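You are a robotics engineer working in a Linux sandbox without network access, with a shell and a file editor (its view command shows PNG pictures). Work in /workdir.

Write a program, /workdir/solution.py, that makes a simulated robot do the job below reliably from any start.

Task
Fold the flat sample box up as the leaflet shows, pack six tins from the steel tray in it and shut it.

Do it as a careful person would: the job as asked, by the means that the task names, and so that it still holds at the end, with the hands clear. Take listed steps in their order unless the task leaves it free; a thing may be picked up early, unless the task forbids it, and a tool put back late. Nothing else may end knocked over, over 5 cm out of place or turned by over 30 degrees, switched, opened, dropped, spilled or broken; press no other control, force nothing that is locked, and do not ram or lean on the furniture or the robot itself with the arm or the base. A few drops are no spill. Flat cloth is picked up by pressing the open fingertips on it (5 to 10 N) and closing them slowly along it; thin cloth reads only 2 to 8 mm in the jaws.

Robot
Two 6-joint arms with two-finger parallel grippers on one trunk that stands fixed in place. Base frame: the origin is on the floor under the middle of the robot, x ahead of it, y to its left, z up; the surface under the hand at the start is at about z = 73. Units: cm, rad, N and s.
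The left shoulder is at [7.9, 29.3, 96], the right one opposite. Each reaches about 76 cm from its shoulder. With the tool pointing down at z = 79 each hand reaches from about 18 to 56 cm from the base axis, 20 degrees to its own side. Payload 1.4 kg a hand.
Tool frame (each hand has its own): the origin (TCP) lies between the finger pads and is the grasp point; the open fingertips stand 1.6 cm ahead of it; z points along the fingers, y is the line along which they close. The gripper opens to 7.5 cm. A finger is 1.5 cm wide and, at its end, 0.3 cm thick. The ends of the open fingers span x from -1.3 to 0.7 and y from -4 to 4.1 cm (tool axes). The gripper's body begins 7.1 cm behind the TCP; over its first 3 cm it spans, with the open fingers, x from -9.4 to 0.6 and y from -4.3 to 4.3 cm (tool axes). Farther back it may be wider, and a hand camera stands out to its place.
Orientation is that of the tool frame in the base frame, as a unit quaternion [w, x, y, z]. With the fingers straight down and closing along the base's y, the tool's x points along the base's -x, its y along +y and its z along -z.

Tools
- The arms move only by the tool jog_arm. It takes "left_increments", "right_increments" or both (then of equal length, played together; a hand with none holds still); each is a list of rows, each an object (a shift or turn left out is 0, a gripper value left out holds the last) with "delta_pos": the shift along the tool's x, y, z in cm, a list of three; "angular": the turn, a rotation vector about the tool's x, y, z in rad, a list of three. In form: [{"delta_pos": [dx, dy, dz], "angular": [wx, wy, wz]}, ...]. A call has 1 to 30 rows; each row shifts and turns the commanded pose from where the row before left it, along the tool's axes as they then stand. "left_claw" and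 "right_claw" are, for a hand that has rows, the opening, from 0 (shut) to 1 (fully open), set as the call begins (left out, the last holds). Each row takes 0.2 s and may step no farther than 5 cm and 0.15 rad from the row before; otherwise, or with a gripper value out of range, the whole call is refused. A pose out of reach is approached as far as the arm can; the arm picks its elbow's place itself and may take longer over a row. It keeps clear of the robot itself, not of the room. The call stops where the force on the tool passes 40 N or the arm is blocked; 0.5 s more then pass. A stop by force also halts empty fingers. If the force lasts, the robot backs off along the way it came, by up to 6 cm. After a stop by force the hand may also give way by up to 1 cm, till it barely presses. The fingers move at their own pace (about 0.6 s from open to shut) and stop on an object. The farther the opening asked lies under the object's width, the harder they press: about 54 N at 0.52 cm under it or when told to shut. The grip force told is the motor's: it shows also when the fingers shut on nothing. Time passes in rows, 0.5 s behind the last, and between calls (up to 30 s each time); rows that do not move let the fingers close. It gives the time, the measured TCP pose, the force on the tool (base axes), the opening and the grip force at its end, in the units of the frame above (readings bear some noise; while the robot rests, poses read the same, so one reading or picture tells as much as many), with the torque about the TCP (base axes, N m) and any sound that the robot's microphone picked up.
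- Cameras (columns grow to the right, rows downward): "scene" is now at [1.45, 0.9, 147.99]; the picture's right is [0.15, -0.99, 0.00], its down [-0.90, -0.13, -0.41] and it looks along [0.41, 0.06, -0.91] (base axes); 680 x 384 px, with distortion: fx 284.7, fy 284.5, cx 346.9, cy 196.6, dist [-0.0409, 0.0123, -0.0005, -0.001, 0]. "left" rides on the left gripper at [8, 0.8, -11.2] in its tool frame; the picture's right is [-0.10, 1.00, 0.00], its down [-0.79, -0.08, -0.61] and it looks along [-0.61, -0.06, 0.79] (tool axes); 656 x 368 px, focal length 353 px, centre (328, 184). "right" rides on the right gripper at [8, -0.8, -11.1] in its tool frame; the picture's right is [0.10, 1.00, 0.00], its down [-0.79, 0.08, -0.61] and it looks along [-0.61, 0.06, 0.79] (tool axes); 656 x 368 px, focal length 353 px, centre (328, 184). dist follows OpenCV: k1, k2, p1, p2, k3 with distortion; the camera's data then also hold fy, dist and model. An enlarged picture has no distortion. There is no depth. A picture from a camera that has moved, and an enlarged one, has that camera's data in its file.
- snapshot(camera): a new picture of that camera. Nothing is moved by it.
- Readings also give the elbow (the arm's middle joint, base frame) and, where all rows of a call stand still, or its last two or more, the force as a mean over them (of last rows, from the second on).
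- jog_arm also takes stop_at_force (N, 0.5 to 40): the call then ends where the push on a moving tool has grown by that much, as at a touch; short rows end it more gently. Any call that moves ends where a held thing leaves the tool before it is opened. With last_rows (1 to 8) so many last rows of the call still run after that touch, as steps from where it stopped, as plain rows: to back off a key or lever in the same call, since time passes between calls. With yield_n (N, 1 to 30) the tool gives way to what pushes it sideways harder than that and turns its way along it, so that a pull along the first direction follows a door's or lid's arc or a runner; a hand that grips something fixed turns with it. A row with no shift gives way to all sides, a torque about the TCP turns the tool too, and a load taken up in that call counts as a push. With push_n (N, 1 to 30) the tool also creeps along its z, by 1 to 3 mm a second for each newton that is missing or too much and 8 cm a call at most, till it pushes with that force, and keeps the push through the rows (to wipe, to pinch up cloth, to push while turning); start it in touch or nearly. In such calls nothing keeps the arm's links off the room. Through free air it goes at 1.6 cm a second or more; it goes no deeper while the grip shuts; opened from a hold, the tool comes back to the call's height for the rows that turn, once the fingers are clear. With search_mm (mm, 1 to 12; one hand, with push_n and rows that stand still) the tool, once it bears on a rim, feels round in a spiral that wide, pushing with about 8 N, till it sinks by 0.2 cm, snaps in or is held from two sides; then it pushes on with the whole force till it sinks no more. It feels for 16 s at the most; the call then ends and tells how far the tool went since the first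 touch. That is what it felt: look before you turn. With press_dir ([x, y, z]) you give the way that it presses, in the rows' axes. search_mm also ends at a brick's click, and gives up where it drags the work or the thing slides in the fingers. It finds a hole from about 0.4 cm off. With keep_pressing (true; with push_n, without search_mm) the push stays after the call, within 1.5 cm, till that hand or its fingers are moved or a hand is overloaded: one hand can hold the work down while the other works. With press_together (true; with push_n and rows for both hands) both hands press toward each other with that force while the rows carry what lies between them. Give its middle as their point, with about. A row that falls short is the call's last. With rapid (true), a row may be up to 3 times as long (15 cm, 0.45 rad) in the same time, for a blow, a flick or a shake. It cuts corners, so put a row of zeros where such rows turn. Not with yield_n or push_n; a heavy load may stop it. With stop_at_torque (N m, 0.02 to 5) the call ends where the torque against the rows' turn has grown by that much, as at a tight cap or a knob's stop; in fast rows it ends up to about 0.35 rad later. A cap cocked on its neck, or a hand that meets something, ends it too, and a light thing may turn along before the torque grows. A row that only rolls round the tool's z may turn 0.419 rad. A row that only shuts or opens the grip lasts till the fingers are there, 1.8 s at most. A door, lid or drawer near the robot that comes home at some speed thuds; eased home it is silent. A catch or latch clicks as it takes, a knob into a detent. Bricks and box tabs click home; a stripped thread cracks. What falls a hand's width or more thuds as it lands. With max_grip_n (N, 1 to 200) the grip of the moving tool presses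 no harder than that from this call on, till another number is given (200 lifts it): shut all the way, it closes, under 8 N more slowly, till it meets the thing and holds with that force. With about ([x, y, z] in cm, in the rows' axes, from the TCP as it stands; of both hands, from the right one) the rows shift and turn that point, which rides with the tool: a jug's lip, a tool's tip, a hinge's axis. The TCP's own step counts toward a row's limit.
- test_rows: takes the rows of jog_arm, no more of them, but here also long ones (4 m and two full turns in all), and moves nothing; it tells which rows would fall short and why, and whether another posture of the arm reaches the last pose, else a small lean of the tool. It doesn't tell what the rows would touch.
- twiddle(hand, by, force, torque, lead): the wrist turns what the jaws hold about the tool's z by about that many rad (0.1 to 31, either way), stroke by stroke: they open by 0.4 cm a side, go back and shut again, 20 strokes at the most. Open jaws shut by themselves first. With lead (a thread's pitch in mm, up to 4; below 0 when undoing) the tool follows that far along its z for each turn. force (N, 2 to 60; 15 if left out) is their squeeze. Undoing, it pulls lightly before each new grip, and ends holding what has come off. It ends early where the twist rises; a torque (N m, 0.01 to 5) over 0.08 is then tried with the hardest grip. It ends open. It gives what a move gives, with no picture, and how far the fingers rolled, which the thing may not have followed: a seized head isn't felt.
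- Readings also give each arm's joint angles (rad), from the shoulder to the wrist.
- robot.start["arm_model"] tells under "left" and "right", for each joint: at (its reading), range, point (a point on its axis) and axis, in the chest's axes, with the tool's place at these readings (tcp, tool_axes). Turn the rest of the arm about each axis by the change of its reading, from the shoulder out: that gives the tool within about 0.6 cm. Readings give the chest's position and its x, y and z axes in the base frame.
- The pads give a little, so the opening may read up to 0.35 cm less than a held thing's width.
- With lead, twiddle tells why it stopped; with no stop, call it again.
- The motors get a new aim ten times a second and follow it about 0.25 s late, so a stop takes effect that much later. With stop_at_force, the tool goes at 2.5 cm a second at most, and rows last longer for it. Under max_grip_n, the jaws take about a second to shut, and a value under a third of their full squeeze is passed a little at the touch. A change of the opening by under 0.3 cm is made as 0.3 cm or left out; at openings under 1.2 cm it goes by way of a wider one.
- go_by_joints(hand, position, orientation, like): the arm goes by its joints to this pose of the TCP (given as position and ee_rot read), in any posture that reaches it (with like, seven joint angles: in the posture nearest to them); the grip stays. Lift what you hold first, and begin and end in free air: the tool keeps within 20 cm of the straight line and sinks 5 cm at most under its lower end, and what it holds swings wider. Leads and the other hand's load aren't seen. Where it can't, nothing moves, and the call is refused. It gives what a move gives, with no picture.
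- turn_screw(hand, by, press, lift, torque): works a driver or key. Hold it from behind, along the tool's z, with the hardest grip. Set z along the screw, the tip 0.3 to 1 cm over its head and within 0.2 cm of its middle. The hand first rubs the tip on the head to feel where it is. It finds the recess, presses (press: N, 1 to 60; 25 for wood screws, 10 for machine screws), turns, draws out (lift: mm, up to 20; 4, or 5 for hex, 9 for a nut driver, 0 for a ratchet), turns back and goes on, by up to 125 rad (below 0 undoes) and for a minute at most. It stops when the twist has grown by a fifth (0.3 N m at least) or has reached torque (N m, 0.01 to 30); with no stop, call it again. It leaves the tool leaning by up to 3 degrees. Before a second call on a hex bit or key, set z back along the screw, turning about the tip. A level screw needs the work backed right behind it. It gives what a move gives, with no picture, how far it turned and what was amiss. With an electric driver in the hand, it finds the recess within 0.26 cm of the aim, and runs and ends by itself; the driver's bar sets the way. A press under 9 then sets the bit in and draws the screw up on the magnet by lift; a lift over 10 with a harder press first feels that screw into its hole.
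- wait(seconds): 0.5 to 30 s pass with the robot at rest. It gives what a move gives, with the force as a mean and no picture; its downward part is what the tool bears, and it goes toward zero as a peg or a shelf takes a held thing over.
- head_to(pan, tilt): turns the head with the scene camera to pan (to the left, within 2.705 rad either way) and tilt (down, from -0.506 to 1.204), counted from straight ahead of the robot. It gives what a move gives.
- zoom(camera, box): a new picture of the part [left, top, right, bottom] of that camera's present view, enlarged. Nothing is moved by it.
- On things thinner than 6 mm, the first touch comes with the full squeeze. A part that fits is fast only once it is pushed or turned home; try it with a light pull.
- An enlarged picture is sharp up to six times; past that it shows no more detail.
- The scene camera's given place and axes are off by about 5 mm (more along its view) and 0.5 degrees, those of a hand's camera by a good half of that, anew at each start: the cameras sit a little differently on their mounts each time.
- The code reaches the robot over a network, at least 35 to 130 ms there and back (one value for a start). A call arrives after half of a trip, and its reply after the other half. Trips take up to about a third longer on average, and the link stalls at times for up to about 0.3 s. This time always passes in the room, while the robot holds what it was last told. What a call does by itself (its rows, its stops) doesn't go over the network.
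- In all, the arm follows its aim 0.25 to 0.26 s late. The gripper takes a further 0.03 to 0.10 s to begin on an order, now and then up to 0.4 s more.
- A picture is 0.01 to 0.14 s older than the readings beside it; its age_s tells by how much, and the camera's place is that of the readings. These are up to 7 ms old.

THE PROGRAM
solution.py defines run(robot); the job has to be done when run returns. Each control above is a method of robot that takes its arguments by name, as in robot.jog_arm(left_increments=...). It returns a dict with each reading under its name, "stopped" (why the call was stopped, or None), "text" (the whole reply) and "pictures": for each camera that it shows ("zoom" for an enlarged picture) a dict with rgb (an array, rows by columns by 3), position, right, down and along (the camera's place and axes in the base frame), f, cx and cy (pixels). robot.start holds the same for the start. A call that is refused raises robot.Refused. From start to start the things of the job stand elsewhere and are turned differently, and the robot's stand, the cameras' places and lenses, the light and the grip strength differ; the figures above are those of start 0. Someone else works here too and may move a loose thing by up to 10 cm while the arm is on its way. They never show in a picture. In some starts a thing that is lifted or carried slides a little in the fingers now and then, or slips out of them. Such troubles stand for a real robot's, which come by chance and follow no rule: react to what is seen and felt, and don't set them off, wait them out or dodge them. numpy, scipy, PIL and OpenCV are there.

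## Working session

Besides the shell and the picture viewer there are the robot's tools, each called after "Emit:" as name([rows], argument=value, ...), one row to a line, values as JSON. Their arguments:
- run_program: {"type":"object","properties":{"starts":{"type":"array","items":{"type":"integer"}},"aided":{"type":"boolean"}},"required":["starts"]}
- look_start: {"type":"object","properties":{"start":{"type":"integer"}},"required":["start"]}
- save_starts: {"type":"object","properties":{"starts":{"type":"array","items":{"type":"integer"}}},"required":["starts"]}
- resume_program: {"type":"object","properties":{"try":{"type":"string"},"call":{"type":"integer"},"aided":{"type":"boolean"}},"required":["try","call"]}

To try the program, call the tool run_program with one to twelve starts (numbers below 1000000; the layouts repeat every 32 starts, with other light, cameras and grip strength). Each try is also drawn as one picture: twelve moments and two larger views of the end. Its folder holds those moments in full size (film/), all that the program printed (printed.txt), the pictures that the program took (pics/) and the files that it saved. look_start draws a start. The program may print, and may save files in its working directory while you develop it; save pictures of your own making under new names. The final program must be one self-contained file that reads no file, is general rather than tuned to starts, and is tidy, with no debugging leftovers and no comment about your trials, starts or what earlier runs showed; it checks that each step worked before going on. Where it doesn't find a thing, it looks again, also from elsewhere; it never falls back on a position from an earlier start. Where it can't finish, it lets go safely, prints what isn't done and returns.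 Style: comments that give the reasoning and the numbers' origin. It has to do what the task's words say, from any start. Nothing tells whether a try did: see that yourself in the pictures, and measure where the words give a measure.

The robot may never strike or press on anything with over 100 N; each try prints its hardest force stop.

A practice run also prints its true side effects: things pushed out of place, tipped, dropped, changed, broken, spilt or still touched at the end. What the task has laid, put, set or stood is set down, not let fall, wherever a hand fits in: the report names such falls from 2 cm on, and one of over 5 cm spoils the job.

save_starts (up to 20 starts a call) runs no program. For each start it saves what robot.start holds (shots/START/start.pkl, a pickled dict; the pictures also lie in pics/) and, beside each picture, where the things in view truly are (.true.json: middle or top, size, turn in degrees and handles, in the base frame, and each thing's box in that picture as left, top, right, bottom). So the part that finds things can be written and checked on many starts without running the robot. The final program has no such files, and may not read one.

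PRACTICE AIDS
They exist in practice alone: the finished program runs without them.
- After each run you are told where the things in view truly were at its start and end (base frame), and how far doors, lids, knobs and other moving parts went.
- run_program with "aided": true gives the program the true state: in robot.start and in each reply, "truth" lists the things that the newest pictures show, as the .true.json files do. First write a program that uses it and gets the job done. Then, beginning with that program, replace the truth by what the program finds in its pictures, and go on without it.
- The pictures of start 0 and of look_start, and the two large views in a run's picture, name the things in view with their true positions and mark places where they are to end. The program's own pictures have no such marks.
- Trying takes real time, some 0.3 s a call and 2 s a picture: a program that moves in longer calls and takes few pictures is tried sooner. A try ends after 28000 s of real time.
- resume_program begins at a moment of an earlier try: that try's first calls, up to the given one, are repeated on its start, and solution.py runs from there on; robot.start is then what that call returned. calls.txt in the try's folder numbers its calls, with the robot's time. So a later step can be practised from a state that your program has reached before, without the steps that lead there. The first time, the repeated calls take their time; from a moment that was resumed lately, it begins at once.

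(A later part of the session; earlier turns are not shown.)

View /workdir/runs/031_start10/film.png

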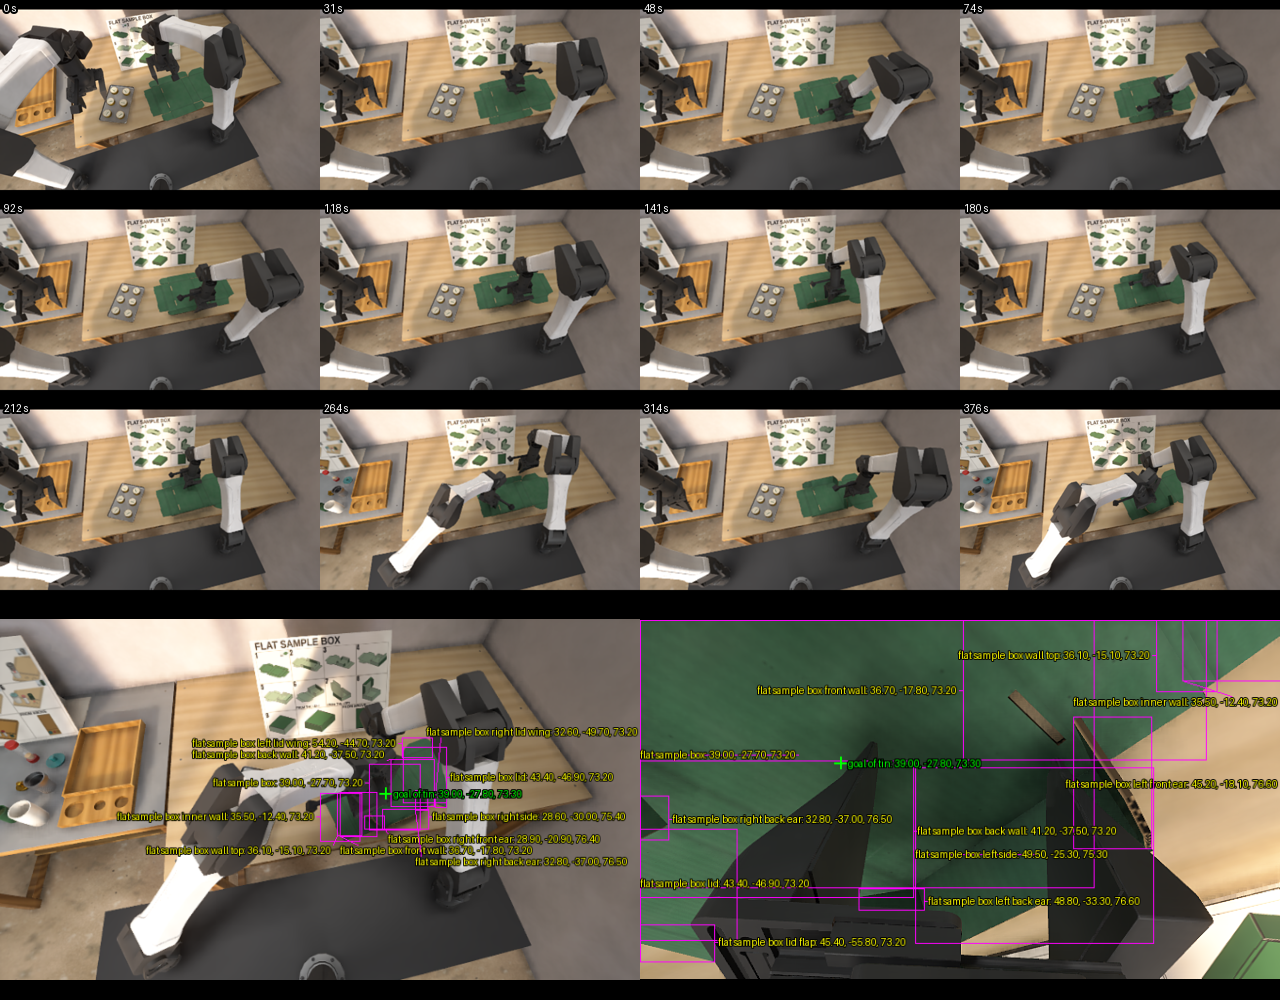

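```bash
cd /workdir; ls; ls dev dev/src; wc -l dev/src/* dev/*.py
```

```text
dev
pics
runs
shots
solution.py
start0
dev:
an1.py
an2.py
an3.py
e1.py
e10.py
e11.py
e12.py
e2.py
e3.py
e4.py
e5.py
e6.py
e7.py
e8.py
e9.py
edge.py
fitc.py
fitk.py
kin.py
l.sh
lab.py
lib0.py
lib1.py
load.py
mk.sh
mont.py
pinch.py
plan1.py
reach.py
rect.py
res.py
resume.py
selfc.py
selfc2.py
selfc3.py
src
summ.py
top.py

dev/src:
a_geom.py
b_card.py
c_view.py
d_arm.py
e_world.py
e_zroom.py
f_rig.py
h_skills.py
    53 dev/src/a_geom.py
   102 dev/src/b_card.py
   142 dev/src/c_view.py
   101 dev/src/d_arm.py
   220 dev/src/e_world.py
   141 dev/src/e_zroom.py
   184 dev/src/f_rig.py
   318 dev/src/h_skills.py
    45 dev/an1.py
    27 dev/an2.py
    41 dev/an3.py
    26 dev/e1.py
    21 dev/e10.py
     5 dev/e11.py
    30 dev/e12.py
    22 dev/e2.py
    22 dev/e3.py
    30 dev/e4.py
    40 dev/e5.py
    21 dev/e6.py
    23 dev/e7.py
    26 dev/e8.py
     7 dev/e9.py
    24 dev/edge.py
    18 dev/fitc.py
     8 dev/fitk.py
    42 dev/kin.py
    71 dev/lab.py
    64 dev/lib0.py
    72 dev/lib1.py
    10 dev/load.py
    12 dev/mont.py
    44 dev/pinch.py
    17 dev/plan1.py
    26 dev/reach.py
    30 dev/rect.py
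     6 dev/res.py
     1 dev/resume.py
    29 dev/selfc.py
    31 dev/selfc2.py
    11 dev/selfc3.py
    23 dev/summ.py
    12 dev/top.py
  2198 total
```

```bash
cd /workdir; cat dev/src/a_geom.py dev/src/b_card.py
```

```text
import cv2
import numpy as np
from scipy.spatial.distance import cdist
from scipy.spatial.transform import Rotation

X, Y, Z = np.eye(3)
rad, deg = np.radians, np.degrees


def unit(v):
    v = np.asarray(v, float)
    return v / np.linalg.norm(v, axis=-1, keepdims=True)


def rot(v):
    """Rotation matrix of a rotation vector."""
    angle = float(np.linalg.norm(v))
    if angle < 1e-12:
        return np.eye(3)
    x, y, z = np.asarray(v) / angle
    k = np.array([[0, -z, y], [z, 0, -x], [-y, x, 0]])
    return np.eye(3) + np.sin(angle) * k + (1 - np.cos(angle)) * k @ k


def rotvec(m):
    return Rotation.from_matrix(m).as_rotvec()


def frame(r=np.eye(3), p=(0, 0, 0)):
    t = np.eye(4)
    t[:3, :3], t[:3, 3] = r, p
    return t


def inverse(t):
    return frame(t[:3, :3].T, -t[:3, :3].T @ t[:3, 3])


def apply(t, points):
    return np.asarray(points, float) @ t[:3, :3].T + t[:3, 3]


def turn_about(point, v):
    """The rigid motion that turns by the rotation vector v about a point."""
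    r = rot(v)
    return frame(r, point - r @ point)


def axes(z, x_hint):
    """Tool axes with the fingers along z and x as near to x_hint as can be."""
    z = unit(z)
    x = unit(x_hint - z * (z @ np.asarray(x_hint, float)))
    return np.column_stack([x, np.cross(z, x), z])


# ---------------------------------------------------------------- the card
# Box frame: the origin is under the middle of the floor panel, v (its y) runs
# toward the front wall, u (its x) toward the "far" side, z up. The net was
# measured in rectified, enlarged pictures of the flat box (cm).
CARD = 0.3
SIDE_U, SIDE_TOP = 9.65, 14.62
EAR_V, WALL_V = 7.33, 7.66
RIM_V, INNER_V, INNER_END = 12.56, 13.24, 17.9
WING_U, FLAP_V, FLAP_END = 9.21, -26.9, -31.1


class Slab:
    """A convex outline between two heights."""

    def __init__(self, outline, low, high):
        self.outline, self.low, self.high = np.array(outline, float), low, high
        self.ends = np.roll(self.outline, -1, axis=0)
        along = unit(self.ends - self.outline)
        area = np.sum(self.outline[:, 0] * self.ends[:, 1] - self.outline[:, 1] * self.ends[:, 0])
        self.normals = np.sign(area) * np.column_stack([along[:, 1], -along[:, 0]])
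        self.offsets = np.sum(self.outline * self.normals, 1)

    def outside(self, points):
        """How far points lie outside the outline."""
        return (points[..., :2] @ self.normals.T - self.offsets).max(-1)

    def distance(self, points):
        side, over = self.outside(points), np.maximum(self.low - points[..., 2], points[..., 2] - self.high)
        return np.where((side > 0) & (over > 0), np.hypot(side, over), np.maximum(side, over))


class Panel(Slab):
    """A rigid piece of the net, hinged to its parent along a crease."""

    def __init__(self, parent, pivot, outward, outline, creases):
        super().__init__(outline, 0, CARD)
        self.parent = parent
        self.pivot = np.array([*pivot, CARD / 2])
        self.outward = np.array([*outward, 0.0])
        self.axis = np.cross(self.outward, Z)  # a positive turn lifts the panel
        self.cuts = [cut for i, cut in enumerate(zip(self.outline, self.ends, self.normals)) if i not in creases]


def build_net():
    def band(w0, v0, w1, v1):
        return [(w0, v0), (w1, v1), (-w1, v1), (-w0, v0)]

    net = {"floor": Panel(None, (0, 0), (1, 0), band(SIDE_U, -WALL_V, SIDE_U, WALL_V), (0, 1, 2, 3))}
    net["front"] = Panel("floor", (0, WALL_V), (0, 1), band(9.87, WALL_V, 9.87, RIM_V), (1, 3))
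    net["rim"] = Panel("front", (0, RIM_V), (0, 1), band(9.45, RIM_V, 9.4, INNER_V), (1, 3))
    net["inner"] = Panel("rim", (0, INNER_V), (0, 1), band(9.4, INNER_V, 9.08, INNER_END), (1, 3))
    net["back"] = Panel("floor", (0, -WALL_V), (0, -1), band(9.72, -WALL_V, 9.72, -RIM_V), (1, 3))
    net["lid"] = Panel("back", (0, -RIM_V), (0, -1), band(9.3, -RIM_V, 9.3, FLAP_V), (0, 1, 2, 3))
    net["flap"] = Panel("lid", (0, FLAP_V), (0, -1), band(8.8, FLAP_V, 7.55, FLAP_END), (3,))
    wing = [(WING_U, -13.35), (10.1, -13.55), (10.7, -13.95), (11.8, -15.05), (12.6, -16.3),
            (13.35, -17.8), (13.35, -24.75), (WING_U, -26.45)]
    for name, s in (("far", 1), ("near", -1)):
        side = [(SIDE_U, -EAR_V), (SIDE_TOP, -EAR_V), (SIDE_TOP, EAR_V), (SIDE_U, EAR_V)]
        net[name] = Panel("floor", (s * SIDE_U, 0), (s, 0), np.multiply(side, (s, 1)), (0, 2, 3))
        ear = [(10.05, EAR_V), (14.43, EAR_V), (14.43, 11.15), (13.4, 13.15), (10.05, 13.15)]
        for end, e in (("front", 1), ("back", -1)):
            net[f"{name} {end} ear"] = Panel(name, (0, e * EAR_V), (0, e), np.multiply(ear, (s, e)), (0,))
        net[f"{name} wing"] = Panel("lid", (s * WING_U, 0), (s, 0), np.multiply(wing, (s, 1)), (7,))
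    # The inner wall's free edge carries two tabs, and the floor two slots for them.
    for a, b, v in ((-9.08, -7.3, INNER_END), (-6.9, -3.8, 18.2), (-3.4, 3.4, INNER_END),
                    (3.8, 6.9, 18.2), (7.3, 9.08, INNER_END)):
        net["inner"].cuts.append((np.array([a, v]), np.array([b, v]), np.array([0.0, 1.0])))
    for s in (1, -1):
        for v, n in ((6.7, 1.0), (7.2, -1.0)):
            net["floor"].cuts.append((np.array([s * 3.7, v]), np.array([s * 7.0, v]), np.array([0.0, n])))
    return net


NET = build_net()
CREASES = [name for name in NET if name != "floor"]


def panel_frames(angles, base=np.eye(4)):
    """For each panel, the motion that takes it from the flat net to its place."""
    frames = {"floor": base}
    for name in CREASES:
        panel = NET[name]
        frames[name] = frames[panel.parent] @ turn_about(panel.pivot, rad(angles.get(name, 0.0)) * panel.axis)
    return frames


def cut_samples(pitch=0.5):
    """Points on the cut edges, on both faces: panel, place, outward direction, face's normal."""
    rows = []
    for k, panel in enumerate(NET.values()):
        for a, b, n in panel.cuts:
            count = max(1, int(np.linalg.norm(b - a) / pitch))
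            for t in (np.arange(count) + 0.5) / count:
                for z, face in ((CARD, 1), (0, -1)):
                    rows.append([k, *(a + t * (b - a)), z, *n, 0, 0, 0, face])
    rows = np.array(rows)
    return rows[:, 0].astype(int), rows[:, 1:4], rows[:, 4:7], rows[:, 7:10]


CUT_PANEL, CUT_POINT, CUT_OUT, CUT_FACE = cut_samples()
```

```bash
cd /workdir; cat dev/src/c_view.py dev/src/d_arm.py
```

```text
# ---------------------------------------------------------------- pictures
class View:
    """One picture, with its camera's pose (camera to base) and lens."""

    def __init__(self, camera, picture):
        self.camera = camera
        self.rgb = np.asarray(picture["rgb"], np.float32)
        r = np.column_stack([picture["right"], picture["down"], picture["along"]])
        self.pose = frame(Rotation.from_matrix(r).as_matrix(), picture["position"])
        self.focal = np.array([picture["f"], picture.get("fy", picture["f"])])
        self.centre = np.array([picture["cx"], picture["cy"]]) - 0.5  # as array indices
        self.dist = np.array(picture.get("dist", np.zeros(5)), float)
        self.size = np.array(self.rgb.shape[1::-1])
        smooth = cv2.GaussianBlur(self.rgb, (0, 0), 0.7)
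        # Green minus red is linear in a mixed pixel, so it places an edge truly;
        # divided by the brightness it tells card (0.2) from wood (-0.07) and greys (0).
        self.excess = smooth[..., 1] - smooth[..., 0]
        self.level = smooth[..., 1] + smooth[..., 0] + 10
        self.hidden = np.zeros(self.excess.shape, np.uint8)

    def project(self, points, pose=None):
        local = apply(inverse(self.pose if pose is None else pose), points)
        xy = np.clip(local[..., :2] / np.maximum(local[..., 2:], 1e-2), -3, 3)
        if self.dist.any():
            k1, k2, p1, p2, k3 = self.dist
            x, y = xy[..., 0], xy[..., 1]
            r2 = x * x + y * y
            gain = 1 + r2 * (k1 + r2 * (k2 + r2 * k3))
            xy = np.stack([x * gain + 2 * p1 * x * y + p2 * (r2 + 2 * x * x),
                           y * gain + p1 * (r2 + 2 * y * y) + 2 * p2 * x * y], -1)
        return xy * self.focal + self.centre

    def onto_plane(self, pixels, height):
        """Where the rays through these pixels meet a level plane."""
        xy = (np.asarray(pixels, float).reshape(-1, 2) - self.centre) / self.focal
        if self.dist.any():
            xy = cv2.undistortPoints(xy[:, None], np.eye(3), self.dist)[:, 0]
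        rays = np.column_stack([xy, np.ones(len(xy))]) @ self.pose[:3, :3].T
        eye = self.pose[:3, 3]
        return eye + rays * ((height - eye[2]) / np.minimum(rays[:, 2:], -1e-3))

    @staticmethod
    def sample(image, pixels):
        at = np.asarray(pixels, np.float32)
        flat = at.reshape(-1, at.shape[-2], 2)
        values = cv2.remap(image, flat[..., 0], flat[..., 1], cv2.INTER_LINEAR, borderMode=cv2.BORDER_REPLICATE)
        return values.reshape(at.shape[:-1] + image.shape[2:])

    def shows(self, pixels, margin=3):
        inside = np.all((pixels > margin) & (pixels < self.size - 1 - margin), -1)
        index = np.clip(pixels, 0, self.size - 1).astype(int)
        return inside & (self.hidden[index[..., 1], index[..., 0]] == 0)

    def hide(self, points, pose=None, grow=0):
        """Mark the picture of a convex body, given by its corners, as not telling anything."""
        local = apply(inverse(self.pose if pose is None else pose), points)
        if (local[:, 2] > 1).sum() >= 3:
            hull = cv2.convexHull(self.project(points[local[:, 2] > 1], pose).astype(np.int32))
            cv2.fillConvexPoly(self.hidden, hull, 1)
            if grow:
                cv2.polylines(self.hidden, [hull], True, 1, 2 * grow)


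GREEN = 0.09  # between the card's 0.2 and the 0.04 that a colour cast gives to grey


def first_panel_hit(frames, eye, targets):
    """For rays from the eye through the targets: the nearest panel's share of the way (inf: none)."""
    nearest = np.full(len(targets), np.inf)
    for name, panel in NET.items():
        back = inverse(frames[name])
        start, rays = apply(back, eye), (targets - eye) @ back[:3, :3].T
        face = CARD if start[2] > CARD / 2 else 0.0
        share = (face - start[2]) / np.where(np.abs(rays[:, 2]) < 1e-9, 1e-9, rays[:, 2])
        hit = (share > 0) & (panel.outside(start + share[:, None] * rays) < 0)
        nearest = np.where(hit, np.minimum(nearest, share), nearest)
    return nearest


def place_cuts(frames, index):
    stack = np.array(list(frames[name] for name in NET))[CUT_PANEL[index]]
    turn = stack[:, :3, :3]
    return [np.einsum("nij,nj->ni", turn, CUT_POINT[index]) + stack[:, :3, 3],
            np.einsum("nij,nj->ni", turn, CUT_OUT[index]), np.einsum("nij,nj->ni", turn, CUT_FACE[index])]


def visible_cuts(view, pose, frames):
    """The cut edges at which this view should show green turning into something else.

    Gives their indices, pixels and outward directions in the picture. The cut
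    itself is brown, so an edge shows against other card too if the cut faces the eye.
    """
    index = np.arange(len(CUT_PANEL))
    points, out, face = place_cuts(frames, index)
    eye = pose[:3, 3]
    sight = unit(eye - points)
    pixels = view.project(points, pose)
    keep = (np.sum(face * sight, 1) > 0.12) & view.shows(pixels)
    index, points, out, face, sight, pixels = (a[keep] for a in (index, points, out, face, sight, pixels))
    along = unit(view.project(points + 0.05 * np.cross(out, face), pose) - pixels + 1e-9)
    normal = np.column_stack([along[:, 1], -along[:, 0]])
    normal *= np.sign(np.sum(normal * (view.project(points + 0.05 * out, pose) - pixels), 1))[:, None]
    distance = np.linalg.norm(eye - points, axis=1)
    pixel_size = distance / view.focal[0]
    unblocked = first_panel_hit(frames, eye, points - 0.1 * out) > 1 - 0.25 / distance
    cut_shows = CARD * np.sum(out * sight, 1) > 1.6 * pixel_size
    beside = points + (normal @ pose[:3, :2].T) * np.maximum(3 * pixel_size, 0.12)[:, None]
    on_table = np.isinf(first_panel_hit(frames, eye, beside))
    keep = unblocked & (cut_shows | on_table)
    return index[keep], pixels[keep], normal[keep]


def edge_strength(view, pixels, normal, reach):
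    """Along each normal, at every pixel within reach: how clearly green ends there (0 to 1)."""
    steps = np.arange(-reach - 3, reach + 4)
    line = pixels[:, None] + steps[None, :, None] * normal[:, None]
    excess, level = view.sample(view.excess, line), view.sample(view.level, line)
    inner = (excess[:, :-6] + excess[:, 1:-5]) / (level[:, :-6] + level[:, 1:-5])
    fall = (excess[:, 2:-4] - excess[:, 4:-2]) / np.minimum(level[:, 1:-5], 400)
    outer = np.minimum(excess[:, 4:-2] / level[:, 4:-2], excess[:, 5:-1] / level[:, 5:-1])
    good = (inner > GREEN) & (outer < 0.7 * inner) & view.shows(line[:, 1:-5]) & view.shows(line[:, 5:-1])
    return np.where(good, np.maximum(fall, 0), 0.0)


def find_edges(view, pixels, normal, reach):
    """The nearest clear end of the green along each normal, each within its reach: pixels, or nan."""
    if not len(pixels):
        return np.zeros(0)
    widest = int(np.ceil(reach.max())) + 1
    strength = edge_strength(view, pixels, normal, widest)
    peak = (strength[:, 1:-1] >= strength[:, :-2]) & (strength[:, 1:-1] >= strength[:, 2:]) & (strength[:, 1:-1] > 0.035)
    offsets = np.arange(-widest + 1, widest)
    share = np.abs(offsets) / reach[:, None]
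    merit = np.where(peak & (share <= 1), np.minimum(strength[:, 1:-1], 0.1) * np.exp(-2 * share ** 2), 0)
    best = merit.argmax(1)
    rows = np.arange(len(best))
    a, b, c = strength[rows, best], strength[rows, best + 1], strength[rows, best + 2]
    fine = np.where((a > 0) & (c > 0), 0.5 * (a - c) / np.minimum(a - 2 * b + c, -1e-6), 0)
    return np.where(merit.max(1) > 0, offsets[best] + fine, np.nan)



# ---------------------------------------------------------------- the arms
# Link sizes (cm) and joint ranges (rad) are those of robot.start["arm_model"].
# The left arm is the mirror image of the right one.
SIGN = {"left": -1, "right": 1}
SHOULDER_OUT, SHOULDER_Z, UPPER_ARM, FOREARM, FOREARM_BEND, WRIST_LINK = 2.0, 96.0, 26.4, 25.22, 0.2403, 7.39
WRIST_TO_TCP = np.array([4.41, 0.0, 16.63])
JOINT_LOW = np.array([-2.583, -1.536, 0.035, -1.536, 0.035, -2.059])
JOINT_HIGH = np.array([3.019, 2.059, 3.054, 1.536, 3.107, 2.059])


def arm_base(hand):
    return np.array([6.0, -30.0 * SIGN[hand], 0.0])


def arm_chain(hand, q):
    """The tool's pose for six joint angles, and each joint's point and axis."""
    s = SIGN[hand]
    plane = rot(Z * s * q[0])
    out, across = plane[:, 0], plane[:, 1]
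    points = [arm_base(hand), arm_base(hand) + SHOULDER_OUT * out + SHOULDER_Z * Z]
    for length, slope in ((UPPER_ARM, q[1]), (FOREARM, q[1] + q[2] - FOREARM_BEND), (WRIST_LINK, sum(q[1:4]))):
        points.append(points[-1] + length * (np.sin(slope) * out + np.cos(slope) * Z))
    wrist = plane @ rot(Y * sum(q[1:4])) @ rot(X * s * (q[4] - np.pi / 2))
    r = wrist @ rot(Z * s * q[5])
    joint_axes = [s * Z, across, across, across, s * wrist[:, 0], s * wrist[:, 2]]
    return frame(r, points[-1] + r @ WRIST_TO_TCP), np.array(points + points[-1:]), np.array(joint_axes)


def arm_angles(hand, poses):
    """Elbow-up joint angles for tool poses (any number), and the room left to the nearest joint limit."""
    s = SIGN[hand]
    r = poses[..., :3, :3]
    wrist = poses[..., :3, 3] - r @ WRIST_TO_TCP - arm_base(hand)
    bearing = np.arctan2(wrist[..., 1], wrist[..., 0])
    c, n = np.cos(bearing)[..., None], np.sin(bearing)[..., None]
    out, across = c * r[..., 0, :] + n * r[..., 1, :], c * r[..., 1, :] - n * r[..., 0, :]
    pitch = np.arctan2(out[..., 2], r[..., 2, 2]) % (2 * np.pi)
    far = np.hypot(wrist[..., 0], wrist[..., 1]) - SHOULDER_OUT - WRIST_LINK * np.sin(pitch)
    up = wrist[..., 2] - SHOULDER_Z - WRIST_LINK * np.cos(pitch)
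    cosine = (far ** 2 + up ** 2 - UPPER_ARM ** 2 - FOREARM ** 2) / (2 * UPPER_ARM * FOREARM)
    bend = np.arccos(np.clip(cosine, -1, 1))
    lean = np.arctan2(far, up) - np.arctan2(FOREARM * np.sin(bend), UPPER_ARM + FOREARM * np.cos(bend))
    q = np.stack([s * bearing, lean, bend + FOREARM_BEND, pitch - lean - bend - FOREARM_BEND,
                  np.pi / 2 - s * np.arcsin(np.clip(across[..., 2], -1, 1)),
                  s * np.arctan2(across[..., 0], across[..., 1])], -1)
    room = np.minimum(q - JOINT_LOW, JOINT_HIGH - q).min(-1)
    return q, np.minimum(room, np.where(cosine < 1, 0.5 * bend - 0.1, -0.1 - 3 * (cosine - 1)))


# The hand in its tool frame, from the robot's description and its outline in the
# hand cameras. A finger's cross sections: z, x from, x to, thickness.
FINGER = ((1.6, -0.6, 0.7, 0.28), (-1.4, -3.4, 0.7, 0.8), (-6.2, -7.0, 0.7, 2.5))
TIP, OPEN = 1.6, 7.5  # the fingertips' lead over the TCP, and the widest opening


def box_corners(x, y, z):
    return np.array([[a, b, c] for a in x for b in y for c in z], float)


def finger_pieces(opening):
    """The corners of each finger's two convex halves."""
    pieces = []
    for side in (1, -1):
        rings = [box_corners((x0, x1), side * (opening / 2 + np.array([0, thick])), (z,)) for z, x0, x1, thick in FINGER]
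        pieces += [np.vstack(rings[:2]), np.vstack(rings[1:])]
    return pieces


def hand_pieces(opening):
    half = max(4.6, opening / 2 + 2.6)
    return finger_pieces(opening) + [box_corners((-9.4, 0.9), (-half, half), (-6.4, -10.1))]


WRIST_PIECES = [box_corners((-7.6, -1.2), (-3.2, 3.2), (-10, -20)),  # the gripper's motor
                box_corners((5.5, 10.8), (-3, 3), (-10, -14.8)),  # the camera
                box_corners((-2, 7), (-1.3, 1.3), (-12, -15))]  # its stalk


def link_piece(a, b, radius):
    return np.vstack([p + box_corners(*[(-radius, radius)] * 3) * 0.85 for p in (a, b)])


def arm_pieces(hand, q, opening):
    """Convex pieces that cover the whole arm, in the base frame."""
    tool, points, _ = arm_chain(hand, q)
    links = [link_piece(a, b, r) for a, b, r in zip(points[1:4], points[2:5], (6, 5, 4.5))]
    return [apply(tool, piece) for piece in hand_pieces(opening) + WRIST_PIECES] + links


def sag(hand, q):
    """How far the joints give under the arm's weight, beyond their mean (degrees).

    Hand-camera views of a known object give 0.25 and 0.6 degrees per N m at the
    elbow and the wrist; the masses (kg) need only be rough for that.
    """
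    tool, points, joint_axes = arm_chain(hand, q)
    loads = ((1.0, (points[2] + points[3]) / 2), (0.4, points[4]), (0.8, apply(tool, [-3.5, 0, -10])))
    torque = [sum(0.0981 * m * joint_axes[j] @ np.cross(at - points[j], -Z) for m, at in loads[j - 2:]) for j in (2, 3)]
    return np.array([0, 0, 0.25 * (torque[0] - 4.0), 0.6 * (torque[1] - 0.7), 0, 0])
```

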